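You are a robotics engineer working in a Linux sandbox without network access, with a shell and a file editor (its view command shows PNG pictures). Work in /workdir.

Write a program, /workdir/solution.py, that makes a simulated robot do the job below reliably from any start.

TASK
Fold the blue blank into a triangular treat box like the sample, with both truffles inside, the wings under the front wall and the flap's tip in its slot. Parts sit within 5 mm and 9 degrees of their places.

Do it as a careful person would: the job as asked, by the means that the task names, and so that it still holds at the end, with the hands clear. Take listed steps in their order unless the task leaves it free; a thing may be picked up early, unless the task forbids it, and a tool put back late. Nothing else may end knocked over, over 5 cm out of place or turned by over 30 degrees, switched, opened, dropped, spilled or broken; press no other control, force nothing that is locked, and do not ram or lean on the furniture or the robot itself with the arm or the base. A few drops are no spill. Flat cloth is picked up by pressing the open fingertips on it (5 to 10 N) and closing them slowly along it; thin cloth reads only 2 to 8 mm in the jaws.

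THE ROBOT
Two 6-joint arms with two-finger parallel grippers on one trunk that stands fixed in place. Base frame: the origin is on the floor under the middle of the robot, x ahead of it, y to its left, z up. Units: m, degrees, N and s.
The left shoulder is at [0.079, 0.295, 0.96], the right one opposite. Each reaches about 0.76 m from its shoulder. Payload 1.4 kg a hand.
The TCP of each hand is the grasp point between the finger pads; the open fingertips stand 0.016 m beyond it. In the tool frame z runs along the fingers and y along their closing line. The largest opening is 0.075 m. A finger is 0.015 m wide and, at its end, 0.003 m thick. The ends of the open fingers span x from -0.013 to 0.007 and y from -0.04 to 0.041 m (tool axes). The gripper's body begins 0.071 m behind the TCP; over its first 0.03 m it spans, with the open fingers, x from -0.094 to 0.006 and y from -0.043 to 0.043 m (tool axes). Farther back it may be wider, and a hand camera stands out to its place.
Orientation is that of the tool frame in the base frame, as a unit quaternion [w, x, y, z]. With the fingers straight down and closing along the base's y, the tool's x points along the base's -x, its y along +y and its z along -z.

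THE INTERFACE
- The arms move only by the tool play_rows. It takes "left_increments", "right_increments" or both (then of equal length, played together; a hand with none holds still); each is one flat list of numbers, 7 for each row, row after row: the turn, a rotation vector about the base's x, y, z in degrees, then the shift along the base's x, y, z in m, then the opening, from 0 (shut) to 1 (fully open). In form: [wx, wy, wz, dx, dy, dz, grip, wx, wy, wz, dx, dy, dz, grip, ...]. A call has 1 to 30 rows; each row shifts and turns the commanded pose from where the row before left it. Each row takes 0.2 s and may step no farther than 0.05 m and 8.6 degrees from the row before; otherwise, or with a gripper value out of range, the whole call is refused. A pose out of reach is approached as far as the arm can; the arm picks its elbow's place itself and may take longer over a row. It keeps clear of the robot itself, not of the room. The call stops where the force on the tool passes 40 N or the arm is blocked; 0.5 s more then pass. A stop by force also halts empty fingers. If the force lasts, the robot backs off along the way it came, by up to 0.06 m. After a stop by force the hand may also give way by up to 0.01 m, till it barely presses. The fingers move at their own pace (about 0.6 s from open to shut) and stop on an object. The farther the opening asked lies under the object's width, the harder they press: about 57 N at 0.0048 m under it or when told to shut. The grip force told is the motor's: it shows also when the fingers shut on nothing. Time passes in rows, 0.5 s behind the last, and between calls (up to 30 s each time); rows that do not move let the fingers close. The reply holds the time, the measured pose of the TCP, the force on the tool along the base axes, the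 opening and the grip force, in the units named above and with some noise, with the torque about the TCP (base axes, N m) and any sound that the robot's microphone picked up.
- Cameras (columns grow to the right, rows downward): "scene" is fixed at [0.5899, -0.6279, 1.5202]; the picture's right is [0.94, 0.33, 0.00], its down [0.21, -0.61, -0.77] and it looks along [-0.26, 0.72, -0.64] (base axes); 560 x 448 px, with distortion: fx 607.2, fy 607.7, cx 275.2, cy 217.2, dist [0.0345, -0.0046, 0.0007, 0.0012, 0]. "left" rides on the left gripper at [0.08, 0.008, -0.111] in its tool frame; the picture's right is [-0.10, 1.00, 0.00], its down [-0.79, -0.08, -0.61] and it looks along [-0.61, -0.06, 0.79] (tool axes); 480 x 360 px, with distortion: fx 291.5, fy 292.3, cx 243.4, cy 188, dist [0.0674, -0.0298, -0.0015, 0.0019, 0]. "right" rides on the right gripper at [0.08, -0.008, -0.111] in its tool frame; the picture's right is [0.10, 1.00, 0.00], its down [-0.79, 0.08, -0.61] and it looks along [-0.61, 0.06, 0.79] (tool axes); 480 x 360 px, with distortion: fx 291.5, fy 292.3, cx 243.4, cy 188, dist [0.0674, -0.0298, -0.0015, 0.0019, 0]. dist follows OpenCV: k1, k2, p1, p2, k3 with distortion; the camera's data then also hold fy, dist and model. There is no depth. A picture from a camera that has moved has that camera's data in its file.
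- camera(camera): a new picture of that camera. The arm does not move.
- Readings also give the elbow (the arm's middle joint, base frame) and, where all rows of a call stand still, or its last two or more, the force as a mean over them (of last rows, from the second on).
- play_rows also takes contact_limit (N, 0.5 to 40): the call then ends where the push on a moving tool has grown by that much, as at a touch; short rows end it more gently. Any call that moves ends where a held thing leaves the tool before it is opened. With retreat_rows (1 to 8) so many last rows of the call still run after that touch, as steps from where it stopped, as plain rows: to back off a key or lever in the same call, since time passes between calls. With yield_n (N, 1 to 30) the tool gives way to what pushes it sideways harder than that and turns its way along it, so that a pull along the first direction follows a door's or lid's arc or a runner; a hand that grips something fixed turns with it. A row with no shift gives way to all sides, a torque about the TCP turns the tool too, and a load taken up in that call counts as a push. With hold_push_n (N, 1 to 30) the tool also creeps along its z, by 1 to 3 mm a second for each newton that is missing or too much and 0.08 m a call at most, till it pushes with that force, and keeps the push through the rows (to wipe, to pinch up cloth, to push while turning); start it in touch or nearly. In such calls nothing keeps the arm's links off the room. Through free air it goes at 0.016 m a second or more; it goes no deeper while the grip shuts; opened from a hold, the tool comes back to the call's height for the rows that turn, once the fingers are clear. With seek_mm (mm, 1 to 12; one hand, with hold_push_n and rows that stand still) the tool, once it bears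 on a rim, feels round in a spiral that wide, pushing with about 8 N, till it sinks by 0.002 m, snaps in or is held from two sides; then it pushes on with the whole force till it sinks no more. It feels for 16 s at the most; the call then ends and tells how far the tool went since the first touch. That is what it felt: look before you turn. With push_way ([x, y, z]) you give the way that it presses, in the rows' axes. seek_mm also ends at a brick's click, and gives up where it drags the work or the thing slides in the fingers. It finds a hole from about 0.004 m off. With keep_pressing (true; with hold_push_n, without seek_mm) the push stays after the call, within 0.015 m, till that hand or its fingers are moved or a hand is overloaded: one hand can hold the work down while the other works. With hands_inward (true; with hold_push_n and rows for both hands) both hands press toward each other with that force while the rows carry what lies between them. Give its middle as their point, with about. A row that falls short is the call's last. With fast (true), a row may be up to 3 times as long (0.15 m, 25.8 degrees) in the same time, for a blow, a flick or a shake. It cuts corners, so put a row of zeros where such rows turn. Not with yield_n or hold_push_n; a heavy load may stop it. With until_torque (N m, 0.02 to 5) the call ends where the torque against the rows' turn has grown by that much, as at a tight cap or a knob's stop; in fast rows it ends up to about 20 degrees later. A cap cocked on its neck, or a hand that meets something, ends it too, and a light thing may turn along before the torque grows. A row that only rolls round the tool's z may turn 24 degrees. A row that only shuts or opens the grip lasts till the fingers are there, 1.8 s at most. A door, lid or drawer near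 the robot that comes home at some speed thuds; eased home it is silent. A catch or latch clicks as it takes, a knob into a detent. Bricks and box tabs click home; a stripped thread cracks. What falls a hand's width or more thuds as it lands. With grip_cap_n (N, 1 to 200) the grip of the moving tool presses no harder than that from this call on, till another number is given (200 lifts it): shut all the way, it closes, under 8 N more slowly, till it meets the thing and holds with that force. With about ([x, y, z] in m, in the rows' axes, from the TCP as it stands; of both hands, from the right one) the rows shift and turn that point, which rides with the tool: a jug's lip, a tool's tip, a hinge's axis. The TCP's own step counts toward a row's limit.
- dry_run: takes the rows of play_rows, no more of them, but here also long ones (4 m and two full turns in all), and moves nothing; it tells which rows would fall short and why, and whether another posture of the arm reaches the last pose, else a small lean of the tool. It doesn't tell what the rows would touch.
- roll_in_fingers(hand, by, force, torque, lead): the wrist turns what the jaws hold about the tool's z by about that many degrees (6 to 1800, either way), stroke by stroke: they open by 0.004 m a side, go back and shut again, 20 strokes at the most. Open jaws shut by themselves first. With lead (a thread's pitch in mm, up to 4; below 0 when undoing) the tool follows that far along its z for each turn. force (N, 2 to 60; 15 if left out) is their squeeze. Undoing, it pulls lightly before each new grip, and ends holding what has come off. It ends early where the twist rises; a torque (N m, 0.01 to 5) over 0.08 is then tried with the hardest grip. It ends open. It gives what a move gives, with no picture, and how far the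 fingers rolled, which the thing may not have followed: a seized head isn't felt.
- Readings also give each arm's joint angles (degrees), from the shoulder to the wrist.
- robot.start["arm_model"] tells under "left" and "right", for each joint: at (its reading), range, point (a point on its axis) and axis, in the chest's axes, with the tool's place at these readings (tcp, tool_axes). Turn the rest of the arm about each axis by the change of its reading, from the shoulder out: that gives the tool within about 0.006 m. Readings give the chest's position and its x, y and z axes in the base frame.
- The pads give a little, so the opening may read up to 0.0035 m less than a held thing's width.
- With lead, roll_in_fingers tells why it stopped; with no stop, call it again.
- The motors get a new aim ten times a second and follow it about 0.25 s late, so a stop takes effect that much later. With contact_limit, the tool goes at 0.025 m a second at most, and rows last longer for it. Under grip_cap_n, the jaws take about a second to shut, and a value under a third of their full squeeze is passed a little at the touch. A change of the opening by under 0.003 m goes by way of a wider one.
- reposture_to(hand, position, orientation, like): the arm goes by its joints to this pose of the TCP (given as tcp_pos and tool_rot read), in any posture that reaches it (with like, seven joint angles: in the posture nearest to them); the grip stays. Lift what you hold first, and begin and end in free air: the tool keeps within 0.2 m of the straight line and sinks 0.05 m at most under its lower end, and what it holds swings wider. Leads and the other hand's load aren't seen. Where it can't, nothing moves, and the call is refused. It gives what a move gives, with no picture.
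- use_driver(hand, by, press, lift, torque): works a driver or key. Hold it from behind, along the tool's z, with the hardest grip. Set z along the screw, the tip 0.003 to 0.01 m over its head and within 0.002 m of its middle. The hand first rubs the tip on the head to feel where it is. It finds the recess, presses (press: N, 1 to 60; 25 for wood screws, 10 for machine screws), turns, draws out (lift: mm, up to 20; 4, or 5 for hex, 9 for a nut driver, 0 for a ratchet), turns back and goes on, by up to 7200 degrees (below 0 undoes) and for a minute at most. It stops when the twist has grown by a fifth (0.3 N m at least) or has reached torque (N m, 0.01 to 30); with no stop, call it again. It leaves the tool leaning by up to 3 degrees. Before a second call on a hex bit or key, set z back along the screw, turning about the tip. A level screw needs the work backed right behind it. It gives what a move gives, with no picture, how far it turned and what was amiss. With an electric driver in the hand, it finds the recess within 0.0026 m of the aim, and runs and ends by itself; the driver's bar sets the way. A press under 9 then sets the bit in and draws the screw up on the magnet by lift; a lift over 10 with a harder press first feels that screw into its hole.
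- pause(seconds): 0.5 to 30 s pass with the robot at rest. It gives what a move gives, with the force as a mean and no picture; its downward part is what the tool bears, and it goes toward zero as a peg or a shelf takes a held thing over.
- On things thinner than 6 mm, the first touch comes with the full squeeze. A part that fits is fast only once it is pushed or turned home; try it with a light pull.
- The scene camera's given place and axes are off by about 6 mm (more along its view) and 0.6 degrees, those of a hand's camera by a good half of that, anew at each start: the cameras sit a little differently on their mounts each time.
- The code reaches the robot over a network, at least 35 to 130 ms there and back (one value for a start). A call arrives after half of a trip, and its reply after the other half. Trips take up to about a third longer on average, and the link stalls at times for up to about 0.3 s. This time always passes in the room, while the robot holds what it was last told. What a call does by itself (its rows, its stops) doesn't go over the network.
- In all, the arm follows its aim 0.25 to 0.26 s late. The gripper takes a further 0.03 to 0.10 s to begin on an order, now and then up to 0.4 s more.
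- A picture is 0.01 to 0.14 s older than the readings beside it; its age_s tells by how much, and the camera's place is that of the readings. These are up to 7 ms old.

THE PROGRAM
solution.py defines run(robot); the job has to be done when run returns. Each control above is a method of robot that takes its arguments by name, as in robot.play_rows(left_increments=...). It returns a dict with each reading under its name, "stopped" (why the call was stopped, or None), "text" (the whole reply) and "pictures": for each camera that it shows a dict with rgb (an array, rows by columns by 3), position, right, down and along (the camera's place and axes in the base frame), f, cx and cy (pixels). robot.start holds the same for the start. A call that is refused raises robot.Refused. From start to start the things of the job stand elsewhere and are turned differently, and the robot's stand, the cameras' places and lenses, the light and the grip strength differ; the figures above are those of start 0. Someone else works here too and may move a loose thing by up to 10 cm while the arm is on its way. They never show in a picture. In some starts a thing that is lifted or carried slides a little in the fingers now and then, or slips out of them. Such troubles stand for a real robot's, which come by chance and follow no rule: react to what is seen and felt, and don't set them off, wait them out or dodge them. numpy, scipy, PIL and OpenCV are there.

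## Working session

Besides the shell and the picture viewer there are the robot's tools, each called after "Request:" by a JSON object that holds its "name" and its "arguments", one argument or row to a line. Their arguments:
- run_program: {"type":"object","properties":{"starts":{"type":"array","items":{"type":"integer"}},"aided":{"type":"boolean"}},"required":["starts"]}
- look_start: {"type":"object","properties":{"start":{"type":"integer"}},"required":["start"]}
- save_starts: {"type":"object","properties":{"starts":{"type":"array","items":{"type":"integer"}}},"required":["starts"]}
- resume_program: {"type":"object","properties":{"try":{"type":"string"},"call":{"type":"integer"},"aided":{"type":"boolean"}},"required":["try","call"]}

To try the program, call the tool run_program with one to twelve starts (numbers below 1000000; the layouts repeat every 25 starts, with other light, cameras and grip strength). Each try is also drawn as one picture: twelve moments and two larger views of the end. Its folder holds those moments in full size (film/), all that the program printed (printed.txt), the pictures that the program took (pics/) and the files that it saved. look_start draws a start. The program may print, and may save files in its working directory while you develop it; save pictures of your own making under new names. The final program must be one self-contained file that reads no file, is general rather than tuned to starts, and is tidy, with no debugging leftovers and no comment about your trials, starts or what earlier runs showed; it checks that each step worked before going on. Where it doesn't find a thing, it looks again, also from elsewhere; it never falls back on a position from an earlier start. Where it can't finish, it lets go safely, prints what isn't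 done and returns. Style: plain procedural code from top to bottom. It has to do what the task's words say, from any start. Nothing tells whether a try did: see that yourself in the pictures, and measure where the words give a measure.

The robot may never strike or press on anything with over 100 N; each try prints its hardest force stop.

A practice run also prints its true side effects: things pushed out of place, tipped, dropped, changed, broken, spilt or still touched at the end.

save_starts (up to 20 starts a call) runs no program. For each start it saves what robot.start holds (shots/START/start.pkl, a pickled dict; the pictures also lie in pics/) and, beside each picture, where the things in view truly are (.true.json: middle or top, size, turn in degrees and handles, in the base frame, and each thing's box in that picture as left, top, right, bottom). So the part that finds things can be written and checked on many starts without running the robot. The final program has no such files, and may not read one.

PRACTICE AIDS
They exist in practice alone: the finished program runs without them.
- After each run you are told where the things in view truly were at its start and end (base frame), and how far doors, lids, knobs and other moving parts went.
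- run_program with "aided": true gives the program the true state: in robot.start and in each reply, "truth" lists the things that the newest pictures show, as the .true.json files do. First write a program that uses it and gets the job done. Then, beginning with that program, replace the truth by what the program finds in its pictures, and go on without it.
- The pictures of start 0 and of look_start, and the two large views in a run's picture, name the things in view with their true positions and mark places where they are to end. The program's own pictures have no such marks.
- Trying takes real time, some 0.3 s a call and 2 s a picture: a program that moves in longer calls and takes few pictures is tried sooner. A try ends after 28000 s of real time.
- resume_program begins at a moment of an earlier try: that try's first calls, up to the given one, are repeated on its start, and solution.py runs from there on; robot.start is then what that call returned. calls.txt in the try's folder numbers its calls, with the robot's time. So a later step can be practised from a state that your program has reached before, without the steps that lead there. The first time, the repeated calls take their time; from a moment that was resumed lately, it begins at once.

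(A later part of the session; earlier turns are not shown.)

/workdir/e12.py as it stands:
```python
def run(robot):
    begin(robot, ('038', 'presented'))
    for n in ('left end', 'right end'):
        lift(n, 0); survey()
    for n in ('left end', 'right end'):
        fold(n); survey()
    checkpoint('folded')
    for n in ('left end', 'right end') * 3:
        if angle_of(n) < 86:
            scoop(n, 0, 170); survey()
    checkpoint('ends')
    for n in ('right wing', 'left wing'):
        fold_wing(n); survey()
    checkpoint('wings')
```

```bash
cd /workdir && cat p2/a_geom.py p2/b_vis.py
```

```text
import cv2
import numpy as np
from scipy.spatial.transform import Rotation

# ---------------------------------------------------------------- geometry
# Lengths are in mm and angles in degrees, except joint angles (radians).


def rot(vector):
    return cv2.Rodrigues(np.asarray(vector, float))[0]


def rotvec(R):
    return Rotation.from_matrix(R).as_rotvec()


def frame(R=np.eye(3), p=(0, 0, 0)):
    T = np.eye(4)
    T[:3, :3], T[:3, 3] = R, p
    return T


def shift(x=0, y=0, z=0):
    return frame(p=(x, y, z))


def turn_x(angle):
    return frame(rot([np.radians(angle), 0, 0]))


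def turn_y(angle):
    return frame(rot([0, np.radians(angle), 0]))


def turn_z(angle):
    return frame(rot([0, 0, np.radians(angle)]))


def inv(T):
    return frame(T[:3, :3].T, -T[:3, :3].T @ T[:3, 3])


def apply(T, points):
    return np.asarray(points, float) @ T[:3, :3].T + T[:3, 3]


def nearest_rotation(M):
    U, _, V = np.linalg.svd(M)
    return U @ V


def gap(A, B):
    """Shift and rotation vector that lead from pose A to pose B."""
    return np.r_[B[:3, 3] - A[:3, 3], rotvec(B[:3, :3] @ A[:3, :3].T)]


def between(A, B, step, turn):
    """Poses from A (left out) to B, at most step and turn apart."""
    d = gap(A, B)
    n = int(np.ceil(max(1, np.linalg.norm(d[:3]) / step, np.degrees(np.linalg.norm(d[3:])) / turn)))
    return [frame(rot(d[3:] * t) @ A[:3, :3], A[:3, 3] + d[:3] * t) for t in np.arange(1, n + 1) / n]


def sin(angle):
    return np.sin(np.radians(angle))


def cos(angle):
    return np.cos(np.radians(angle))


def wrap(angle):
    return (angle + 180) % 360 - 180


# ---------------------------------------------------------------- the blank
# Its frame: origin in the middle of the base, x along the ridge, y toward the back wall.

TABLE = 750.0
CARD = 1.5
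# name: parent, a point on the crease, the way the flat panel points from it, flat outline
PANELS = {
    'base': (None, (0, 0), 0, [(-50, -35), (50, -35), (50, 35), (-50, 35)]),
    'front': ('base', (0, -35), -90, [(-50, -35), (-50, -103), (50, -103), (50, -35)]),
    'back': ('base', (0, 35), 90, [(50, 35), (50, 107.2), (-50, 107.2), (-50, 35)]),
    'flap': ('back', (0, 107.2), 90, [(50, 107.2), (9.05, 151.35), (-9.05, 151.35), (-50, 107.2)]),
    'tip': ('flap', (0, 151.35), 90, [(9.05, 151.35), (5.9, 160.5), (-5.9, 160.5), (-9.05, 151.35)]),
    'right end': ('base', (50, 0), 0, [(50, -33.4), (108.4, 0), (50, 33.4)]),
    'left end': ('base', (-50, 0), 180, [(-50, 33.4), (-108.4, 0), (-50, -33.4)]),
    'right wing': ('right end', (79.3, -16.65), -60, [(55.5, -30.4), (68.8, -47.6), (103, -27.9), (103.15, -2.9)]),
    'left wing': ('left end', (-79.3, -16.65), -120, [(-103.15, -2.9), (-103, -27.9), (-68.8, -47.6), (-55.5, -30.4)]),
}
NAMES = list(PANELS)
FOLDS = NAMES[1:]
PATTERNED = ('front', 'flap')
CREASE = {n: shift(*point, CARD / 2) @ turn_z(way) for n, (_, point, way, _) in PANELS.items()}
OUTLINE = {n: np.c_[v[3], np.full(len(v[3]), CARD / 2)] for n, v in PANELS.items()}


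def panel_frames(place, angles):
    """For each panel the transform from the flat blank to the room."""
    frames = {'base': shift(place[0], place[1], TABLE) @ turn_z(place[2])}
    for n, angle in zip(FOLDS, angles):
        frames[n] = frames[PANELS[n][0]] @ CREASE[n] @ turn_y(-angle) @ inv(CREASE[n])
    return frames


def rest_angle(deepest):
    """Where a crease springs back to from its deepest fold."""
    return max(0.0, 0.61 * (deepest - 18))


def rim_samples():
    """Points along the panels' edges, with each one's panel and its edge's direction."""
    owner, points, along = [], [], []
    for k, n in enumerate(NAMES):
        for a, b in zip(OUTLINE[n], np.roll(OUTLINE[n], -1, 0)):
            length = np.linalg.norm(b - a)
            for s in np.linspace(2.5, length - 2.5, int(length / (1.5 if n == 'tip' else 3.5))):
                owner.append(k)
                along.append((b - a) / length)
                points.append(a + s * along[-1])
    return np.array(owner), np.array(points), np.array(along)


RIM_OWNER, RIM, RIM_ALONG = rim_samples()


# ---------------------------------------------------------------- arm model

JOINTS = [0, 1, 3, 4, 5, 6]
TIP = shift(4, 0, 15)
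DOWN = frame(np.diag([-1.0, 1, -1]))


def make_arm(start, hand):
    model, chest = start['arm_model'][hand], np.array(start['chest position'])
    axes = np.array(model['axis'])[JOINTS]
    side = 1 if hand == 'left' else -1
    camera_axes = [[-0.0975 * side, -0.7871, -0.609], [0.9952, -0.077 * side, -0.0597 * side], [0, -0.612, 0.7908]]
    arm = dict(zero=np.radians(model['at'])[JOINTS], range=np.radians(model['range'])[JOINTS],
               axis=axes / np.linalg.norm(axes, axis=1)[:, None], point=(np.array(model['point'])[JOINTS] + chest) * 1000,
               tool=frame(nearest_rotation(np.array(model['tool_axes']).T), (np.array(model['tcp']) + chest) * 1000) @ TIP,
               mount_read=inv(TIP) @ frame(nearest_rotation(camera_axes), (80, 8 * side, -111)))
    arm['mount'] = arm['mount_read']
    return arm


def forward(arm, q, jacobian=False):
    """Pose of the point between the fingertips."""
    T, axes, points = np.eye(4), [], []
    for axis, point, angle in zip(arm['axis'], arm['point'], q - arm['zero']):
        axes.append(T[:3, :3] @ axis)
        points.append(apply(T, point))
        R = rot(axis * angle)
        T = T @ frame(R, point - R @ point)
    T = T @ arm['tool']
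    if jacobian:
        return T, np.vstack([np.cross(axes, T[:3, 3] - points).T, np.transpose(axes)])
    return T


def inverse(arm, pose, q):
    weight = np.array([1e-3] * 3 + [1] * 3)
    for _ in range(30):
        T, J = forward(arm, q, True)
        error, J = gap(T, pose) * weight, J * weight[:, None]
        if np.abs(error).max() < 1e-6:
            break
        step = np.linalg.solve(J.T @ J + 1e-6 * np.eye(6), J.T @ error)
        q = q + step * min(1, 0.4 / np.abs(step).max())
    return q


# ---------------------------------------------------------------- pictures


def camera_pose(picture):
    axes = np.c_[picture['right'], picture['down'], picture['along']]
    return frame(nearest_rotation(axes), np.array(picture['position']) * 1000)


def project(picture, camera, points):
    local = apply(inv(camera), points)
    x, y = np.moveaxis(local[..., :2] / np.maximum(local[..., 2:], 1), -1, 0)
    k1, k2, p1, p2, _ = picture['dist']
    r2 = np.minimum(x * x + y * y, 2.0)
    radial = 1 + k1 * r2 + k2 * r2 * r2
    return np.stack([picture['f'] * (x * radial + 2 * p1 * x * y + p2 * (r2 + 2 * x * x)) + picture['cx'],
                     picture['fy'] * (y * radial + p1 * (r2 + 2 * y * y) + 2 * p2 * x * y) + picture['cy']], -1)


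def rays(picture, camera, pixels):
    K = np.array([[picture['f'], 0, picture['cx']], [0, picture['fy'], picture['cy']], [0, 0, 1]])
    flat = cv2.undistortPoints(np.asarray(pixels, float).reshape(-1, 1, 2), K, np.array(picture['dist']))[:, 0]
    return np.c_[flat, np.ones(len(flat))] @ camera[:3, :3].T


def sample(image, pixels):
    """Image values at the pixels; NaN outside."""
    grid = pixels.astype(np.float32).reshape(len(pixels), -1, 2)
    values = cv2.remap(image, grid[..., 0], grid[..., 1], cv2.INTER_LINEAR,
                       borderMode=cv2.BORDER_CONSTANT, borderValue=np.nan)
    return values.reshape(pixels.shape[:-1])


def blueness(picture):
    """How much bluer than red each pixel is; NaN on the dark robot."""
    rgb = picture['rgb'].astype(np.float32)
    blue = (rgb[..., 2] - rgb[..., 0]) / (rgb.sum(2) + 30)
    smooth = cv2.GaussianBlur(rgb, (0, 0), 0.8)
    dark = ((smooth.max(2) < 95) & (np.ptp(smooth, axis=2) < 22)).astype(np.uint8)
    dark = cv2.dilate(cv2.morphologyEx(dark, cv2.MORPH_OPEN, np.ones((3, 3), np.uint8)), np.ones((5, 5), np.uint8))
    blue[dark > 0] = np.nan
    return blue


def first_hit(frames, origin, directions):
    """For each ray the first panel it meets (-1: none) and how blue that face is."""
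    depth, panel, level = np.full(len(directions), np.inf), np.full(len(directions), -1), np.zeros(len(directions))
    for k, n in enumerate(NAMES):
        o, d = apply(inv(frames[n]), origin), directions @ frames[n][:3, :3]
        t = (CARD / 2 - o[2]) / (d[:, 2] + 1e-12)
        corner = OUTLINE[n][:, :2]
        side = np.roll(corner, -1, 0) - corner
        offset = (o[:2] + t[:, None] * d[:, :2])[:, None] - corner
        hit = (side[:, 0] * offset[..., 1] >= side[:, 1] * offset[..., 0]).all(1) & (t > 0) & (t < depth)
        depth[hit], panel[hit], level[hit] = t[hit], k, 0.5 if o[2] < 0 and n in PATTERNED else 1
    return panel, level


def rim_points(frames, chosen=slice(None), ahead=0):
    T = np.array([frames[n] for n in NAMES])[RIM_OWNER[chosen]]
    return np.einsum('nij,nj->ni', T[:, :3, :3], RIM[chosen] + ahead * RIM_ALONG[chosen]) + T[:, :3, 3]


def expected_edges(picture, camera, frames):
    """Rim points that should show as a step in blueness: index, pixel, normal toward the less blue side, step."""
    points = rim_points(frames)
    pixels = project(picture, camera, points)
    along = project(picture, camera, rim_points(frames, ahead=0.5)) - pixels
    normal = np.c_[along[:, 1], -along[:, 0]] / (np.linalg.norm(along, axis=1)[:, None] + 1e-9)
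    probes = np.concatenate([pixels + k * normal for k in (-3.5, -1, 1, 3.5)])
    panel, level = (v.reshape(4, -1) for v in first_hit(frames, camera[:3, 3], rays(picture, camera, probes)))
    step = level[1] - level[2]
    good = ((panel[1] == RIM_OWNER) | (panel[2] == RIM_OWNER)) & (level[0] == level[1]) & (level[2] == level[3])
    good &= (step != 0) & (apply(inv(camera), points)[:, 2] > 30)
    good &= ((pixels > 4) & (pixels < np.array(picture['rgb'].shape[1::-1]) - 5)).all(1)
    index = np.nonzero(good)[0]
    return index, pixels[index], normal[index] * np.sign(step[index, None]), np.abs(step[index])


def find_steps(blue, pixels, normal, step, reach):
    """How far along its normal each expected step lies; NaN where there is none."""
    offsets = np.arange(-reach - 3, reach + 3.01, 0.5)
    line = pixels[:, None] + offsets[:, None] * normal[:, None]
    profile = sum(sample(blue, line + k * normal[:, None, ::-1] * [-1, 1]) for k in (-1, 0, 1)) / 3
    windows = np.lib.stride_tricks.sliding_window_view(profile, 13, axis=1)
    drop = np.nan_to_num(windows[..., :6].mean(2) - windows[..., 7:].mean(2), nan=-1)
    best = (drop * (1 - 0.3 * (offsets[6:-6] / reach) ** 2)).argmax(1)
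    window, drop = windows[np.arange(len(best)), best], drop[np.arange(len(best)), best]
    high, low = window[:, :2].mean(1), window[:, -2:].mean(1)
    fine = (((window - low[:, None]) / (high - low + 1e-9)[:, None]).sum(1) - 6.5) / 2
    found = (drop > 0.06 * step) & (best > 0) & (best < len(offsets) - 13) & (np.abs(fine) < 2)
    return np.where(found, offsets[best + 6] + fine, np.nan)


def edge_score(blurred, pixels, normal, reach):
    """How well a blurred picture supports the expected steps, summed over the last axis."""
    drop = sample(blurred, pixels - reach * normal) - sample(blurred, pixels + reach * normal)
    return np.nan_to_num(np.clip(drop / 0.12, -1, 1)).sum(-1)


def fingertip_pixel(picture, guess):
    """The end of the dark finger that points up the picture near guess, or None."""
    zoom, left, top = 6, int(guess[0]) - 32, int(guess[1]) - 28
    grey = picture['rgb'][top:top + 64, left:left + 64].astype(np.float32).mean(2)
    dark, bright = np.percentile(grey[-10:], 8), np.median(grey[:30])
    if bright - dark < 50:
        return None
    mask = cv2.resize(grey, None, fx=zoom, fy=zoom, interpolation=cv2.INTER_CUBIC) < (dark + bright) / 2
    labels = cv2.connectedComponents(cv2.morphologyEx(mask.astype(np.uint8), cv2.MORPH_OPEN, np.ones((11, 11), np.uint8)))[1]
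    mask = labels == np.bincount(labels[-1], minlength=2)[1:].argmax() + 1
    width = mask.sum(1)
    end = np.argmax(width >= 3 * zoom)
    if not (zoom <= end <= 54 * zoom and 4 * zoom < width[end + 2 * zoom] < 10 * zoom):
        return None
    column = np.nonzero(mask[end + zoom:end + 2 * zoom])[1].mean()
    return np.array([left + (column + 0.5) / zoom - 0.5, top + end / zoom - 0.5])


def flat_candidates(picture, camera):
    """Places (x, y, yaw) where a flat blank fits the picture, the best first, each with its score."""
    cell, corner, half = 3, np.array([130, -330]), 60
    x, y = np.meshgrid(corner[0] + cell * np.arange(250), corner[1] + cell * np.arange(290))
    plan = sample(blueness(picture), project(picture, camera, np.stack([x, y, np.full(x.shape, TABLE)], -1)))
    plan = np.nan_to_num(np.clip((plan - 0.015) * 30, -1, 1))
    found = []
    for yaw in range(-180, 180, 4):
        shape = np.zeros((2 * half + 1, 2 * half + 1), np.uint8)
        for outline in OUTLINE.values():
            cv2.fillPoly(shape, [np.round(apply(turn_z(yaw), outline)[:, :2] / cell + half).astype(np.int32)], 1)
        border = cv2.dilate(shape, np.ones((9, 9), np.uint8)) - shape
        scores = cv2.matchTemplate(plan, (shape / shape.sum() - border / border.sum()).astype(np.float32) / 2, cv2.TM_CCORR)
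        row, column = np.unravel_index(scores.argmax(), scores.shape)
        found.append((float(scores.max()), (*(corner + cell * (np.array([column, row]) + half)), yaw)))
    return sorted(found, reverse=True)
```

```bash
cd /workdir && cat p2/c_ctl.py
```

```text
# ---------------------------------------------------------------- moving the arms

HANDS = ('left', 'right')
FULL_OPENING = 75.0
FRICTION = np.radians([0.38, 1.3, 0.68, 0.95, 0.8, 0.72])  # how far a moving joint trails its command
SAG = np.radians([0, -0.3, 0, -0.1, 0, 0])
STIFFNESS = np.array([80, 80, 80, 10, 10, 10]) * 1000.0  # N mm per radian
# corners of the gripper's body and camera, from the fingertips
BULK = [(x, y, z) for y in (-43, 43) for x, z in ((-98, -86), (2, -86), (-98, -130))] + [(96, -30, -120), (96, 30, -120)]

# The estimate: both arms' joint errors, the blank's place and its crease angles.
ERRORS = {'left': slice(0, 6), 'right': slice(6, 12)}
PLACE = slice(12, 15)
ANGLES = slice(15, 23)
SLOT_OF = {n: 15 + k for k, n in enumerate(FOLDS)}

state = {}


class Trouble(Exception):
    """A step did not work."""


def read_arm(reply, hand):
    arm = state[hand]
    w, x, y, z = reply[hand + '_tool_rot']
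    pose = frame(Rotation.from_quat([x, y, z, w]).as_matrix(), np.array(reply[hand + '_tcp_pos']) * 1000) @ TIP
    arm['q'] = inverse(arm, pose, np.radians(reply[hand + '_joint angles'])[JOINTS])
    arm['width'], arm['squeeze'] = reply[hand + '_width'] * 1000, reply[hand + '_gripper_force']
    arm['torque'] = np.array(reply[hand + '_torque'])


def set_up(robot):
    state.update(robot=robot, estimate=np.zeros(23), sounds='', doubt={},
                 covariance=np.diag(np.array([1, 1.5, 1.5, 3, 3, 3] * 2 + [15, 15, 3] + [0.3] * 8) ** 2))
    for hand in HANDS:
        arm = state[hand] = make_arm(robot.start, hand)
        read_arm(robot.start, hand)
        arm.update(command=arm['q'], aim=arm['q'], way=np.zeros(6), press=0, opening=FULL_OPENING, seen=False)


def errors(hand):
    return np.radians(state['estimate'][ERRORS[hand]])


def tip_pose(hand, key='q'):
    return forward(state[hand], state[hand][key] + errors(hand))


def joints_for(hand, pose, near):
    return inverse(state[hand], pose, near + errors(hand)) - errors(hand)


def heading(hand, point):
    """Direction and distance from the arm's shoulder to a point."""
    x, y = (point[:2] - state[hand]['point'][0][:2])
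    return np.degrees(np.arctan2(y, x)), np.hypot(x, y)


def leeway(hand, poses):
    """The least room, in degrees to a joint limit or mm of the gripper's body to the table, along the poses."""
    arm, room = state[hand], np.inf
    way, _ = heading(hand, poses[0][:3, 3])
    q = np.radians([way, 40, 70, 70, 90, 0])
    for pose in between(forward(arm, q), poses[0], 200, 30)[:-1]:
        q = joints_for(hand, pose, q)
    for pose in poses:
        q = joints_for(hand, pose, q)
        if np.abs(gap(forward(arm, q + errors(hand)), pose)).max() > 0.05:
            return -90
        limits = np.degrees(np.r_[q - arm['range'][:, 0], arm['range'][:, 1] - q])
        room = min(room, limits.min(), np.degrees(q[2]) - 15, apply(pose, BULK)[:, 2].min() - TABLE - 5)
    return room


def choose(hand, poses_for, options, what):
    """The first option whose poses leave the arm good room, else the roomiest."""
    best, most = None, 4
    for option in options:
        room = leeway(hand, poses_for(option))
        if room >= 10:
            return option
        if room > most:
            best, most = option, room
    if best is None:
        raise Trouble('%s is out of reach' % what)
    return best


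def play(rows_of, still=2, cap=200):
    """Send each hand its rows (joint command, opening), then some rows that stand still."""
    numbers = {hand: [] for hand in rows_of}
    for k in range(max(map(len, rows_of.values())) + still):
        steps = {}
        for hand, rows in rows_of.items():
            arm = state[hand]
            before = forward(arm, arm['command']) @ inv(TIP)
            arm['command'], arm['opening'] = rows[min(k, len(rows) - 1)]
            d = gap(before, forward(arm, arm['command']) @ inv(TIP))
            steps[hand] = np.r_[np.degrees(d[3:]), d[:3] / 1000]
        parts = 1 + int(max(max(np.linalg.norm(s[:3]) / 8.4, np.linalg.norm(s[3:]) / 0.048) for s in steps.values()))
        for hand, s in steps.items():
            numbers[hand] += [[*(s / parts), np.clip(state[hand]['opening'] / FULL_OPENING, 0, 1)]] * parts
    count = len(numbers[hand])
    for chunk in np.array_split(np.arange(count), -(-count // 30)):
        reply = state['robot'].play_rows(**{hand + '_increments': np.array(rows)[chunk].ravel().tolist()
                                            for hand, rows in numbers.items()}, grip_cap_n=cap)
        for hand in HANDS:
            read_arm(reply, hand)
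        state['sounds'] += reply['text'] if 'click' in reply['text'] else ''
        if reply['stopped']:
            for hand in rows_of:
                state[hand].update(command=state[hand]['q'], aim=state[hand]['q'], press=0)
            raise Trouble('the arm was stopped: ' + reply['stopped'])


def plan(hand, poses, opening=None, press=0, step=20, turn=5):
    """Rows through the poses, leading the joints by their friction and by the downward press (N).

    A press is taken off before the hand moves, and put on gently at the first pose."""
    arm, rows = state[hand], []

    def add(width):
        lead = SAG + FRICTION * arm['way'] - forward(arm, arm['aim'], True)[1][2] * arm['press'] / STIFFNESS
        rows.append((arm['aim'] + lead, width))

    openings = np.broadcast_to(arm['opening'] if opening is None else opening, len(poses))
    previous = arm['q']
    if press < arm['press']:
        arm['press'] = press
        add(arm['opening'])
    for pose, width in zip(poses, openings):
        for point in between(tip_pose(hand, 'aim'), pose, step, turn):
            q = joints_for(hand, point, arm['aim'])
            if (q < arm['range'][:, 0] + 0.03).any() or (q > arm['range'][:, 1] - 0.03).any() or q[2] < 0.2:
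                raise Trouble('a pose is out of the %s arm\'s reach' % hand)
            arm['way'] = np.clip(arm['way'] + (q - previous) / np.radians(0.12), -1, 1)
            arm['aim'] = previous = q
            add(width)
        while arm['press'] < press:
            arm['press'] = min(press, arm['press'] + np.clip(arm['press'], 2, 6))
            add(width)
    return rows


def move(hand, *poses, still=2, cap=200, **how):
    play({hand: plan(hand, list(poses), **how)}, still, cap)


def settle(hand, tolerance=0.8):
    """Work the joints up to their aim, in free air."""
    arm = state[hand]
    for _ in range(4):
        T, J = forward(arm, arm['q'], True)
        if np.linalg.norm(gap(T, forward(arm, arm['aim']))[:3]) < tolerance:
            return
        missing, lag = arm['aim'] - arm['q'], arm['command'] - arm['q'] - SAG
        arm['way'] = np.sign(missing) * (np.abs(missing) * np.linalg.norm(J[:3], axis=0) > tolerance / 3)
        lead = arm['aim'] + arm['way'] * np.maximum(0.9 * FRICTION, arm['way'] * lag)
        play({hand: [(np.where(arm['way'], lead, arm['q'] + lag / 2) + SAG, arm['opening'])]})


def grip(hand, opening, still=3, cap=200):
    play({hand: [(state[hand]['command'], opening)]}, still, cap)


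def eased(hand, pose):
    """The pose, its fingers tilted away from the shoulder as far as the arm's reach needs."""
    spot = shift(*pose[:3, 3]) @ turn_z(heading(hand, pose[:3, 3])[0])
    tilts = [spot @ turn_y(-tilt) @ inv(spot) @ pose for tilt in range(0, 61, 4)]
    return choose(hand, lambda tilted: [tilted], tilts, 'a pose')


def travel(hand, pose, opening=None, height=90):
    """Go to a pose by way of free air, at least that high over the table."""
    arm, rows = state[hand], []
    for k, stop in enumerate((tip_pose(hand, 'aim'), pose)):
        above = eased(hand, shift(z=max(0, TABLE + height - stop[2, 3])) @ stop)
        q = arm['aim']
        for point in between(tip_pose(hand, 'aim'), above, 100, 20):
            q = joints_for(hand, eased(hand, point) if k else point, q)
        stops = np.linspace(arm['aim'], q, 2 + int(np.degrees(np.abs(q - arm['aim']).max()) / 7))[1:]
        rows += plan(hand, [forward(arm, joints + errors(hand)) for joints in stops], opening if k else None, step=45, turn=8)
    play({hand: rows + plan(hand, [pose], opening, step=25, turn=7)})


def upright(hand, point, tilt):
    """A pose at the point, the fingers tilted away from the shoulder."""
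    return shift(*point) @ turn_z(heading(hand, np.array(point))[0]) @ turn_y(-tilt) @ DOWN


# ---------------------------------------------------------------- keeping track of the blank


def blank():
    return panel_frames(state['estimate'][PLACE], state['estimate'][ANGLES])


def angle_of(name):
    return state['estimate'][SLOT_OF[name]]


def crease(name):
    """Frame on a crease: x along the parent's plane toward the panel, y along the crease, z off the inner face."""
    return blank()[PANELS[name][0]] @ CREASE[name]


def expect(name, angle, spread):
    """Note the angle that a crease should have now, and how unsure that is."""
    k = SLOT_OF[name]
    state['estimate'][k] = angle
    state['covariance'][k, :] = state['covariance'][:, k] = 0
    state['covariance'][k, k] = 0.3 ** 2
    state['doubt'][name] = spread


def may_have_moved(distance, turn):
    state['doubt']['place'] = np.maximum(state['doubt'].get('place', 0), (distance, turn))


def calibrate_camera(hand, picture):
    """Find the camera's place on the hand from the fully open fingertips."""
    arm = state[hand]
    ends = np.array([[2, -39.3, 0], [2, 39.3, 0]])
    pixels = [fingertip_pixel(picture, guess) for guess in project(picture, arm['mount_read'], ends)]
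    if pixels[0] is None or pixels[1] is None:
        return False
    d = rays(picture, arm['mount_read'], pixels)
    depth = np.linalg.lstsq(np.c_[-d[0], d[1]], ends[1] - ends[0], rcond=None)[0]
    arm['mount'] = frame(arm['mount_read'][:3, :3], ends.mean(0) - depth @ d / 2)
    return True


def search(picture, blue, view, estimate, doubt):
    """Scan the doubtful place and angles for the best match with the picture."""
    known = np.isfinite(blue).astype(np.float32)
    blurred = cv2.GaussianBlur(np.nan_to_num(blue), (0, 0), 2) / (cv2.GaussianBlur(known, (0, 0), 2) + 1e-6)
    blurred[known == 0] = np.nan
    estimate = estimate.copy()
    distance, turn = doubt['place']
    cell = max(2.5, distance / 12)
    grid = np.stack(np.meshgrid(*[np.arange(-distance, distance + 0.1, cell)] * 2), -1).reshape(-1, 2)
    trials = []
    for yaw in np.linspace(-turn, turn, 1 + 2 * int(np.ceil(turn / 2.5))):
        camera, frames = view(estimate + np.eye(23)[14] * yaw)
        index, _, normal, _ = expected_edges(picture, camera, frames)
        if len(index):
            pixels = project(picture, camera, rim_points(frames, index) + np.c_[grid, np.zeros(len(grid))][:, None])
            scores = edge_score(blurred, pixels, normal, 2 + cell)
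            trials.append((scores.max(), *grid[scores.argmax()], yaw))
    if trials:
        estimate[PLACE] += max(trials)[1:]
    for name in FOLDS:
        if doubt.get(name, 0) > 3:
            trials = []
            for change in np.linspace(-2, 2, 1 + 2 * int(doubt[name] * 0.7)) * doubt[name]:
                _, pixels, normal, _ = expected_edges(picture, *view(estimate + np.eye(23)[SLOT_OF[name]] * change))
                score = edge_score(blurred, pixels, normal, 3) - len(pixels) * 0.3 if len(pixels) else 0
                trials.append((score - (change / doubt[name]) ** 2, change))
            estimate[SLOT_OF[name]] += max(trials)[1]
    return estimate


def fit_picture(hand, picture, doubt):
    """The estimate and covariance that fit the picture, and per panel how many plain edge points match and show."""
    arm, blue, prior = state[hand], blueness(picture), state['estimate']
    q = inverse(arm, camera_pose(picture) @ inv(arm['mount_read']), arm['q'])
    drift = np.zeros(23)
    drift[ERRORS[hand]] = 0.15, 0.15, 0.15, 0.6, 0.4, 0.3
    drift[PLACE] = np.array(doubt['place'])[[0, 0, 1]] / 2 if 'place' in doubt else 0.2
    drift[ANGLES] = [doubt.get(n, 0.5) for n in FOLDS]
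    information = np.linalg.inv(state['covariance'] + np.diag(drift ** 2))

    def view(x):
        return forward(arm, q + np.radians(x[ERRORS[hand]])) @ arm['mount'], panel_frames(x[PLACE], x[ANGLES])

    def across(x):
        camera, frames = view(x)
        return (project(picture, camera, rim_points(frames, index[found])) * normal[found]).sum(1)

    scan = np.maximum(doubt.get('place', 0), (2.5, 1) if arm['seen'] else (45, 10))
    x = search(picture, blue, view, prior, {**doubt, 'place': scan})
    for reach in (9, 6, 4, 3, 3) if scan[0] < 40 else (20, 14, 9, 6, 4, 3, 3):
        index, pixels, normal, step = expected_edges(picture, *view(x))
        offset = find_steps(blue, pixels, normal, step, reach) if len(index) else np.zeros(0)
        found = np.isfinite(offset)
        if found.sum() < 20:
            return None
        here = across(x)
        J = np.stack([across(x + d) - here for d in np.eye(23) * 0.01], 1) / 0.01
        change = np.zeros(23)
        for _ in range(5):
            miss = offset[found] - J @ change
            weight = step[found] ** 2 / (1 + (miss * 4 / reach) ** 2) / (reach / 1.5) ** 2
            change = np.linalg.solve(information + (J.T * weight) @ J, (J.T * weight) @ offset[found] + information @ (prior - x))
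        x = x + change
    plain = (step == 1) & np.isfinite(sample(blue, pixels + 4 * normal) + sample(blue, pixels - 4 * normal))
    matched = np.bincount(RIM_OWNER[index[found][plain[found] & (np.abs(miss) < 1.5)]], minlength=len(NAMES))
    shown = np.bincount(RIM_OWNER[index[plain]], minlength=len(NAMES))
    state['fits'] = state.get('fits', []) + [dict(x=x, view=view(x), picture=picture, pixels=pixels, found=found, miss=miss, matched=matched, shown=shown)]
    return dict(estimate=x, covariance=np.linalg.inv(information + (J.T * weight) @ J), matched=matched, shown=shown)


def look(hand):
    """Fit the blank to a new picture of the hand's camera and update the estimate; False if it does not fit."""
    arm, picture = state[hand], state['robot'].camera(camera=hand)['pictures'][hand]
    if not arm['seen'] and arm['width'] > FULL_OPENING - 2 and not calibrate_camera(hand, picture):
        return False
    fit = fit_picture(hand, picture, state['doubt'])
    if fit is None:
        return False
    astray = [n for n, matched, shown in zip(NAMES, fit['matched'], fit['shown']) if shown > 2 * matched + 3 and n in FOLDS]
    if astray:
        again = fit_picture(hand, picture, {**state['doubt'], **dict.fromkeys(astray, 25)})
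        if again and (2 * again['matched'] - again['shown']).sum() > (2 * fit['matched'] - fit['shown']).sum() + 6:
            fit = again
    if fit['matched'].sum() < max(25, 0.75 * fit['shown'].sum()):
        return False
    state.update(estimate=fit['estimate'], covariance=fit['covariance'], doubt={})
    arm['seen'] = True
    return True
```

```bash
cd /workdir && cat p2/d_fold.py p2/e_job.py p2/z_dev.py p2/e12.py
```

```text
# ---------------------------------------------------------------- creasing, with the left hand
# The fingers close across the crease: the inner one is on the parent's side, the outer one
# beyond the panel. Lean is their turn about the crease, tilt their slant along it.

TILTS = (8, 12, 16, 20, 25, 30, 35, 40)
JAW_STEP = 3.5  # smaller changes of the opening go by way of a wider one
LENGTH = {'front': 68, 'back': 73, 'flap': 45, 'tip': 9.1, 'left end': 58.4, 'right end': 58.4}


def outward(H):
    """+1 if the frame's y points away from the left shoulder, else -1."""
    return 1 if H[:2, 1] @ (H[:2, 3] - state['left']['point'][0][:2]) > 0 else -1


def fingers(H, x, y, z, lean, tilt, side):
    return H @ shift(x, y, z) @ turn_y(-lean) @ turn_z(90 * side) @ turn_y(-tilt) @ DOWN


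def astride(name, inner, y, lean, opening, tilt, lift=0):
    """The pose with the inner fingertip on the card at x = inner."""
    return fingers(crease(name), inner + opening / 2 * cos(lean), y, lift + 0.04 * tilt + opening / 2 * sin(lean),
                   lean, tilt, outward(crease(name)))


def overview(hand, height, lean=0, back=0):
    middle = blank()['base'][:3, 3]
    return eased(hand, shift(*middle) @ turn_z(heading(hand, middle)[0] + lean) @ shift(20 - back) @ turn_x(lean)
                 @ shift(z=height) @ turn_y(-8) @ DOWN)


def survey(hand='left'):
    """Look at the whole blank from above, from other sides too if need be."""
    for height, lean, back in ((85, 0, 0), (110, 20, 0), (110, -20, 0), (170, 0, 30)):
        travel(hand, overview(hand, height, lean, back), FULL_OPENING)
        if look(hand):
            return
        may_have_moved(40, 15)
    raise Trouble('the blank is not to be seen')


def back_off(hand, distance=30):
    pose = tip_pose(hand, 'aim')
    move(hand, *[eased(hand, pose @ shift(z=-d)) for d in (distance / 2, distance)], still=1)


def aim(hand, pose, opening):
    """Go to a pose near the blank and look from there; pose() follows the estimate."""
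    for _ in range(3):
        travel(hand, eased(hand, pose()), opening)
        if not look(hand):
            may_have_moved(30, 12)
            survey(hand)
        elif np.linalg.norm(gap(tip_pose(hand), pose())[:3]) < 20:
            return
    raise Trouble('the blank does not stay in view')


def pushed(spot, way, angle):
    """How the flat blank moves in its own frame when its edge is pushed at spot until it has turned by angle."""
    middle, gyration = np.array([0, 11]), 75
    lever = (spot[0] - middle[0]) * sin(way) - (spot[1] - middle[1]) * cos(way)
    pivot = shift(*(middle + gyration ** 2 / lever * np.array([-sin(way), cos(way)])))
    return pivot @ turn_z(np.sign(lever) * angle) @ inv(pivot)


def place_of(T):
    return np.array([*T[:2, 3], np.degrees(np.arctan2(T[1, 0], T[0, 0]))])


def push_flat(cost):
    """Push an edge of the flat blank along the table with a finger's inner face, to the place of least cost."""
    edges = [((50, -90), 180), ((38, -103), 90), ((50, 95), 180), ((25, 134.2), -137), ((86, -37.8), 120), ((84, 14), -120)]
    edges += [((-x, y), 180 - way) for (x, y), way in edges]
    pushes = sorted(((spot, way, angle) for spot, way in edges for angle in (10, 20, 32)
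                     if apply(blank()['base'], (spot[0] - 10 * cos(way), spot[1] - 10 * sin(way), 0))[0] > state['home'][0] - 85),
                    key=lambda push: cost(place_of(blank()['base'] @ pushed(*push))))

    def poses(option):
        (spot, way, angle), lean, tilt = option
        edge = shift(*spot) @ turn_z(way + 180)
        side = outward(blank()['base'] @ pushed(spot, way, angle / 2) @ edge)
        stops = [(0, 10, 35), (0, 10, 0)] + [(a, -12 * (a > 0), 0) for a in np.linspace(0, angle, 5)]
        return [fingers(blank()['base'] @ pushed(spot, way, a) @ edge, x - 20 * cos(lean), 0, z + 20 * sin(lean), -lean, tilt, side)
                for a, x, z in stops]
    options = [(push, lean, tilt) for push in pushes[:12] for lean, tilt in ((10, 10), (10, 25), (28, 10), (28, 25), (10, 40))]
    option = choose('left', poses, options, 'the blank')
    aim('left', lambda: poses(option)[0], 40)
    move('left', *poses(option)[1:], press=5, step=8)
    state['estimate'][PLACE] = way_to(place_of(blank()['base'] @ pushed(*option[0])))[-1]
    may_have_moved(20 + option[0][2] / 2, 8 + option[0][2] / 2)
    survey()


def lift_poses(name, y, tilt):
    return [astride(name, 0, y, lean, LENGTH[name], tilt) for lean in ((0, 20) if name == 'tip' else (0, 28, 56))]


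def lift(name, y):
    """First fold of a flat panel: catch its edge against the pinned crease and lean the hand over."""
    length, pinned = LENGTH[name], 30 if name == 'tip' else 0
    tilt = choose('left', lambda t: lift_poses(name, y, t), TILTS, 'the ' + name)
    opening = min(FULL_OPENING, length + pinned + 6)
    inner, lean = length + 2.5 - opening, 0
    aim('left', lambda: astride(name, inner, y, 0, opening, tilt, 35 + 25 * (name == 'back')), opening)
    move('left', astride(name, inner, y, 0, opening, tilt, 6))
    settle('left')
    for _ in range(5):
        move('left', astride(name, inner, y, lean, opening, tilt), press=20, still=3)
        uneven = state['left']['torque'] @ crease(name)[:3, 1] / (0.01 * opening) - 0.1
        st('down %.1f %.2f' % (lean, uneven), name=name)
        if abs(uneven) < 0.3:
            break
        lean -= np.clip(uneven * opening / 90, -0.8, 0.8)
    grip('left', opening - 14, still=6, cap=5)
    st('caught', name=name)
    inner, poses = length - 0.5 - state['left']['width'], []
    for angle in np.arange(8, 73 if pinned else 57, 8):
        x, z = length * cos(angle) - min(inner, 0), length * sin(angle)
        poses.append(astride(name, inner, y, lean + np.degrees(np.arctan2(z, x)), np.hypot(x, z) - max(inner, 0), tilt))
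    move('left', *poses, press=20, turn=8.3, still=0, cap=10)
    st('leaned', cam='left', name=name)
    grip('left', min(FULL_OPENING, state['left']['width'] + 10), still=1)
    back_off('left')
    expect(name, rest_angle(angle), 10 + pinned / 2)
    may_have_moved(8, 4)


def held(name, depth, y, angle, tilt, side, place=None, lag=0):
    """The pose that pinches a panel at this angle, depth from its crease; lag turns the hand on about the pinch."""
    base = blank()['base'] if place is None else shift(place[0], place[1], TABLE) @ turn_z(place[2])
    return fingers(base @ CREASE[name], depth * cos(angle), y, depth * sin(angle), angle - 90 + lag, tilt, side)


def reach_for(name, length, y, angle, tilt, side):
    """The pose from which the fingers slide over a raised panel's edge."""
    return held(name, length, y, angle_of(name), tilt, side, lag=angle - angle_of(name)) @ shift(z=-8)


def pinch(name, length, y, tilt, side, angle):
    """Take a raised panel by its edge, bringing it to the given angle; gives the depth of the pinch from the crease."""
    def approach():
        now = angle_of(name)
        slant, inset = angle - now, min(14, (length * sin(now) - 6) / sin(angle))
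        return held(name, length - inset / cos(slant), y, now, tilt, side, lag=slant), inset * np.tan(np.radians(abs(slant))), inset / cos(slant)
    aim('left', lambda: approach()[0] @ shift(z=-45), 30)
    pose, spread, inset = approach()
    across = np.sign(angle - angle_of(name)) * np.sign(pose[:3, 1] @ crease(name)[:3, 0])
    pose = pose @ shift(y=across * spread / 2)
    move('left', pose @ shift(z=-15), pose, opening=spread + 12, step=10)
    settle('left', 1.5)
    st('around', cam='left', name=name)
    depth = length - inset
    steps = [held(name, depth, y, a, tilt, side, lag=angle - a) for a in np.linspace(angle_of(name), angle, 4)]
    move('left', *steps, opening=[spread + 3, max(spread / 2, 0), 0, 0], step=30, still=3)
    st('pinched', cam='left', name=name)
    return depth


def let_go(opening=14):
    grip('left', opening, still=2)
    back_off('left')


def fold(name):
    """Pinch a lifted panel and bend it over; the table holds the base."""
    side, length, start = outward(crease(name)), LENGTH[name], max(52, angle_of(name))
    deepest, tilt = choose('left', lambda option: [reach_for(name, length, 0, start, option[1], side)] + [
        held(name, length - 14, 0, a, option[1], side) for a in (start, 90, option[0])],
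        [(deepest, tilt) for deepest in (142, 130) for tilt in TILTS], 'the ' + name)
    depth = pinch(name, length, 0, tilt, side, start)
    move('left', *[held(name, depth, 0, a, tilt, side) for a in np.linspace(start, deepest, 14)], press=1, turn=8, still=3)
    st('folded', cam='left', name=name)
    move('left', *[held(name, depth, 0, a, tilt, side) for a in np.linspace(deepest, rest_angle(deepest), 10)], turn=8)
    let_go()
    expect(name, rest_angle(deepest), 6)
    may_have_moved(12, 6)


def way_to(place, count=8):
    now = state['estimate'][PLACE]
    return np.linspace(now, (*place[:2], now[2] + wrap(place[2] - now[2])), count)


def carry(place):
    """Pinch a standing end behind its wing and slide the blank toward a place, as far as the arm can in one grip."""
    def poses(option):
        share, angle, tilt, name, y, side = option
        return [reach_for(name, 46, y, angle_of(name), tilt, side)] + [
            held(name, 32, y, a, tilt, side, stop) for a, stop in zip([angle_of(name)] + [angle] * share, way_to(place, 7))]
    options = [(share, angle, tilt, name, 11 * back, side * back) for share in (6, 5, 4, 3) for angle in (90, 82, 105)
               for tilt, side in ((0, 1), (12, 1), (25, -1), (35, -1)) for name, back in (('left end', -1), ('right end', 1))]
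    share, angle, tilt, name, y, side = choose('left', poses, options, 'the blank\'s next place')
    depth = pinch(name, 46, y, tilt, side, angle_of(name))
    stops = way_to(place, 13)[:2 * share + 1]
    move('left', *[held(name, depth, y, angle, tilt, side, stop) for stop in stops], turn=6, step=10)
    state['estimate'][PLACE] = stops[-1]
    let_go(12)
    may_have_moved(15, 8)


def on_wing(name, angle, along, turn=0):
    """The pose that pinches a wing at this angle, the fingers pointing down its crease; turn swings the blank."""
    middle, H = shift(*blank()['base'][:3, 3]), crease(name)
    up = np.sign(H[2, 1])
    return middle @ turn_z(turn) @ inv(middle) @ H @ turn_y(-angle) @ shift(13, up * along) @ turn_x(-90 * up) @ DOWN


def fold_wing(name):
    """Pinch the wing of a standing end and roll it inward; the blank swings the other way to spare the wrist."""
    def poses(option):
        deepest, turn = option
        return [on_wing(name, angle_of(name), 50)] + [
            on_wing(name, angle_of(name) + (deepest - angle_of(name)) * t, 8, turn * t) for t in np.linspace(0, 1, 18)]
    swing = 1 if name == 'right wing' else -1
    deepest, turn = choose('left', poses, [(deepest, swing * turn) for deepest in (138, 125) for turn in range(0, 76, 15)], 'the ' + name)
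    aim('left', lambda: on_wing(name, angle_of(name), 55), 24)
    path = poses((deepest, turn))[1:]
    move('left', path[0] @ shift(z=-22), path[0], opening=16, step=10)
    settle('left', 1.5)
    st('around', cam='left', name=name)
    grip('left', 0)
    st('pinched', cam='left', name=name)
    move('left', *path, press=3, turn=8, still=3)
    st('rolled', cam='left', name=name)
    move('left', *[on_wing(name, deepest + (rest_angle(deepest) - deepest) * t, 8, turn * (1 - t)) for t in np.linspace(0, 1, 9)], turn=8)
    let_go(9)
    expect(name, rest_angle(deepest), 10)
    may_have_moved(15, 10)


def scoop_path(name, deepest):
    """Where the inner finger pins the parent, the (lean, opening) of each row, and the angle reached."""
    length, first = LENGTH[name], angle_of(name)
    pinned = min(FULL_OPENING - 4 - length * cos(first), max(length + 3, 28))
    deepest = min(deepest, np.degrees(np.arccos(max(-1, (1 - pinned) / length))))
    keys = [(2, pinned + max(0, length * cos(first)) + 4)]
    for angle in np.arange(first + 10, 100, 10):
        x, z = pinned + length * cos(angle), length * sin(angle)
        lean = np.degrees(np.arctan2(z, x) - np.arcsin(length * sin(first) / np.hypot(x, z)))
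        if first < 55 and angle - lean < 62:
            keys.append((lean, x * cos(lean) + z * sin(lean) - 2))
    touch = max(6, min(pinned, length) / 2)
    for x, z in ((0, min(12, length / 2)), (touch * cos(deepest), touch * sin(deepest) + CARD / 2)):
        keys.append((np.degrees(np.arctan2(z, pinned + x)), np.hypot(z, pinned + x)))
    leans, openings = np.array(keys[::-1]).T
    steps = np.linspace(openings[-1], openings[0], 1 + max(2, int((openings[-1] - openings[0]) / JAW_STEP)))
    return pinned, list(zip(np.interp(steps, np.maximum.accumulate(openings), leans), steps)), deepest


def scoop(name, y, deepest):
    """Pin the parent with one finger and sweep a raised panel over with the other."""
    def poses(tilt):
        pinned, rows, _ = scoop_path(name, deepest)
        return [astride(name, -pinned, y, *row, tilt) for row in (rows[0], max(rows))]
    tilt = choose('left', poses, TILTS, 'the ' + name)
    aim('left', lambda: shift(z=LENGTH[name] * sin(angle_of(name)) + 25) @ poses(tilt)[0], FULL_OPENING)
    pinned, rows, reached = scoop_path(name, deepest)
    path, openings = [astride(name, -pinned, y, *row, tilt) for row in rows], [row[1] for row in rows]
    move('left', shift(z=6) @ path[0], opening=openings[0], step=12)
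    settle('left')
    move('left', path[0], press=10, still=1)
    st('pinned %.0f reach %.0f' % (pinned, reached), name=name)
    move('left', *path[1:], opening=openings[1:], press=10, turn=4, still=4, cap=6)
    st('scooped', cam='left', name=name)
    move('left', *path[-3::-2], path[0], opening=openings[-3::-2] + openings[:1], press=10, turn=8, still=1)
    move('left', eased('left', shift(z=LENGTH[name] + 10) @ path[0]), still=0)
    expect(name, max(angle_of(name), rest_angle(reached)), 6)
    may_have_moved(6, 3)


# ---------------------------------------------------------------- the job


def find_blank():
    picture = state['robot'].start['pictures']['scene']
    score, place = flat_candidates(picture, camera_pose(picture))[0]
    state['estimate'][PLACE] = place
    state['home'] = np.array(place[:2])
    survey()
    for lean in (22, -22):
        travel('left', overview('left', 70, lean))
        look('left')


def work_place(turn):
    """The blank's first place, its ridge this far turned from the left arm's direction."""
    return np.array([*state['home'], heading('left', state['home'])[0] + turn])


def askew(place):
    return wrap(place[2] - heading('left', place)[0])


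def present_ends():
    """Push the flat blank round until the creases of its ends point along the left arm."""
    def cost(place):
        drift = place[:2] - state['home']
        return (max(0, abs(askew(place) - 82) - 5) + max(0, np.linalg.norm(drift) - 20) / 2
                + max(0, -drift[0] - 10) + max(0, heading('left', place)[1] - 520) / 2)
    for pushes in range(8):
        if cost(state['estimate'][PLACE]) < 12 + 4 * pushes:
            return
        push_flat(cost)
    raise Trouble('the blank does not turn')


def bring_to(place):
    for _ in range(4):
        now = state['estimate'][PLACE]
        if np.linalg.norm(now[:2] - place[:2]) < 25 and abs(wrap(now[2] - place[2])) < 10:
            return
        carry(place)
        survey()


# ---------------------------------------------------------------- DEV
import pickle
np.set_printoptions(precision=1, suppress=True, linewidth=200)
DEV = dict(calls=0, truth={}, n=0)
class Spy:
    def __init__(s, robot): s.robot = robot; s.start = robot.start; s.Refused = getattr(robot, 'Refused', Exception); s.note(robot.start)
    def note(s, r):
        k = 0
        for t in r.get('truth') or []:
            n = t['name'].replace('blue box blank ', '')
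            if 'truffle' in n and 'dish' not in n: n += str(k); k += 1
            DEV['truth'][n] = t
        if r.get('pictures'): DEV['pic'] = r['pictures']
        if 'left_tcp_pos' in r: DEV['last'] = {k: v for k, v in r.items() if k not in ('pictures', 'truth')}
    def __getattr__(s, name):
        def f(**k):
            r = getattr(s.robot, name)(**k); DEV['calls'] += 1; s.note(r)
            t = r.get('text', '')
            for w in ('out of reach', 'click', 'thud', 'slid', 'slip'):
                if w in t: print('   !!', DEV['calls'], [l for l in t.split('\n') if w in l][0][:160])
            return r
        return f
def tr():
    T = DEV['truth']
    if 'blue box blank' not in T: return ''
    b = T['blue box blank']
    return 'T %.0f %.0f %.0f %s' % (*np.array(b['centre'][:2]) * 1000, b['yaw'], 't%.0f ' % b['tilt'] if b['tilt'] > .9 else '') + ' '.join('%s=%.0f' % (short(n), T[n]['now']) for n in FOLDS if n in T and abs(T[n]['now']) > 1.5)
def short(n): return n.replace('left ', 'L').replace('right ', 'R')
def where(h, name=None): return (inv(crease(name) if name else blank()['base']) @ tip_pose(h))[:3, 3]
def st(tag, h='left', cam=None, name=None):
    if cam: state['robot'].camera(camera=cam)
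    print(' ', tag, DEV['calls'], 'w %.1f f %.1f' % (state[h]['width'], state[h]['squeeze']), 'F', np.array(DEV['last'][h + '_ft_force']), 'tip', where(h, name), tr() if cam else '')
_look = look
def draw_fit(f):
    im = cv2.resize(f['picture']['rgb'][..., ::-1], None, fx=2, fy=2, interpolation=cv2.INTER_CUBIC); cam, fr = f['view']
    for n in NAMES: cv2.polylines(im, [np.round((project(f['picture'], cam, apply(fr[n], OUTLINE[n])) + .5) * 2 * 8 - 4).astype(np.int32)], True, (0, 255, 255), 1, cv2.LINE_AA, 3)
    good = np.zeros(len(f['pixels']), bool); good[f['found']] = np.abs(f['miss']) < 1.5
    for p, g in zip(f['pixels'], good): cv2.circle(im, tuple(np.round((p + .5) * 2).astype(int).tolist()), 2, (0, 200, 0) if g else (0, 0, 255), -1)
    return im
def errs():
    T = DEV['truth']
    return ' '.join('%s%+.0f' % (short(n), angle_of(n) - T[n]['now']) for n in FOLDS if n in T and abs(angle_of(n) - T[n]['now']) > 2.5)
def look(hand):
    import copy, gzip
    old = where(hand); state.pop('fits', None); before = copy.deepcopy({k: v for k, v in state.items() if k != 'robot'})
    ok = _look(hand); fits = state.pop('fits', [])
    f = ([f for f in fits if f['x'] is state['estimate']] or fits or [None])[-1]
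    print('L' + hand[0], DEV['calls'], ok, '%d/%d' % (f['matched'].sum(), f['shown'].sum()) if f else '', 'x2' * (len(fits) > 1), 'j', where(hand) - old, np.round(state['estimate'][PLACE]).astype(int),
          tr() or ' '.join('%s=%.0f' % (short(n), angle_of(n)) for n in FOLDS if abs(angle_of(n)) > 1.5), 'ERR ' + errs() if errs() else '')
    if f: cv2.imwrite('fit_%03d.jpg' % DEV['calls'], draw_fit(f))
    pickle.dump((hand, before, DEV['pic'], DEV['truth']), gzip.open('look_%03d.pkl' % DEV['calls'], 'wb', 1))
    return ok
def checkpoint(name):
    print('CHECKPOINT', name, DEV['calls']); pickle.dump(({k: v for k, v in state.items() if k != 'robot'}, DEV), open('ck_%s.pkl' % name, 'wb'))
def begin(robot, resume=None):
    if resume:
        import glob
        a, b = pickle.load(open(glob.glob('/workdir/runs/%s_*/ck_%s.pkl' % resume)[0], 'rb')); state.update(a); DEV.update(b); state['robot'] = Spy(robot); [state[h].setdefault('press', 0) for h in HANDS]
    else: set_up(Spy(robot))
def probe(tag, name, h='left'):
    keep = {k: (state[k].copy()) for k in ('estimate', 'covariance', 'doubt')}
    rd = inv(crease(name)) @ tip_pose(h)
    state['covariance'] = state['covariance'] + np.diag([0, 0, 0, 1.5, 1, 1] * 2 + [1, 1, .3] + [0] * 8) ** 2
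    ok = _look(h); state.pop('fits', None)
    T = inv(crease(name)) @ tip_pose(h); w = state[h]['width']
    def d(T):
        y = T[:3, 1] * np.sign(T[0, 1]); a, b = T[:3, 3] + y * w / 2, T[:3, 3] - y * w / 2
        return 'A %.1f %.1f B %.1f %.1f lean %.1f' % (a[0], a[2], b[0], b[2], np.degrees(np.arctan2(y[2], y[0])))
    print(' ', tag, DEV['calls'], ok, 'w %.1f f %.1f' % (w, state[h]['squeeze']), 'F', crease(name)[:3, :3].T @ np.array(DEV['last'][h + '_ft_force']),
          'Ty %.2f' % (crease(name)[:3, 1] @ np.array(DEV['last'][h + '_torque'])), '| read', d(rd), '| cam', d(T), 'dq', (state['estimate'] - keep['estimate'])[ERRORS[h]], 'ang %.0f' % DEV['truth'].get(name, {}).get('now', -1))
    state.update(keep)cat: p2/e12.py: No such file or directory
```

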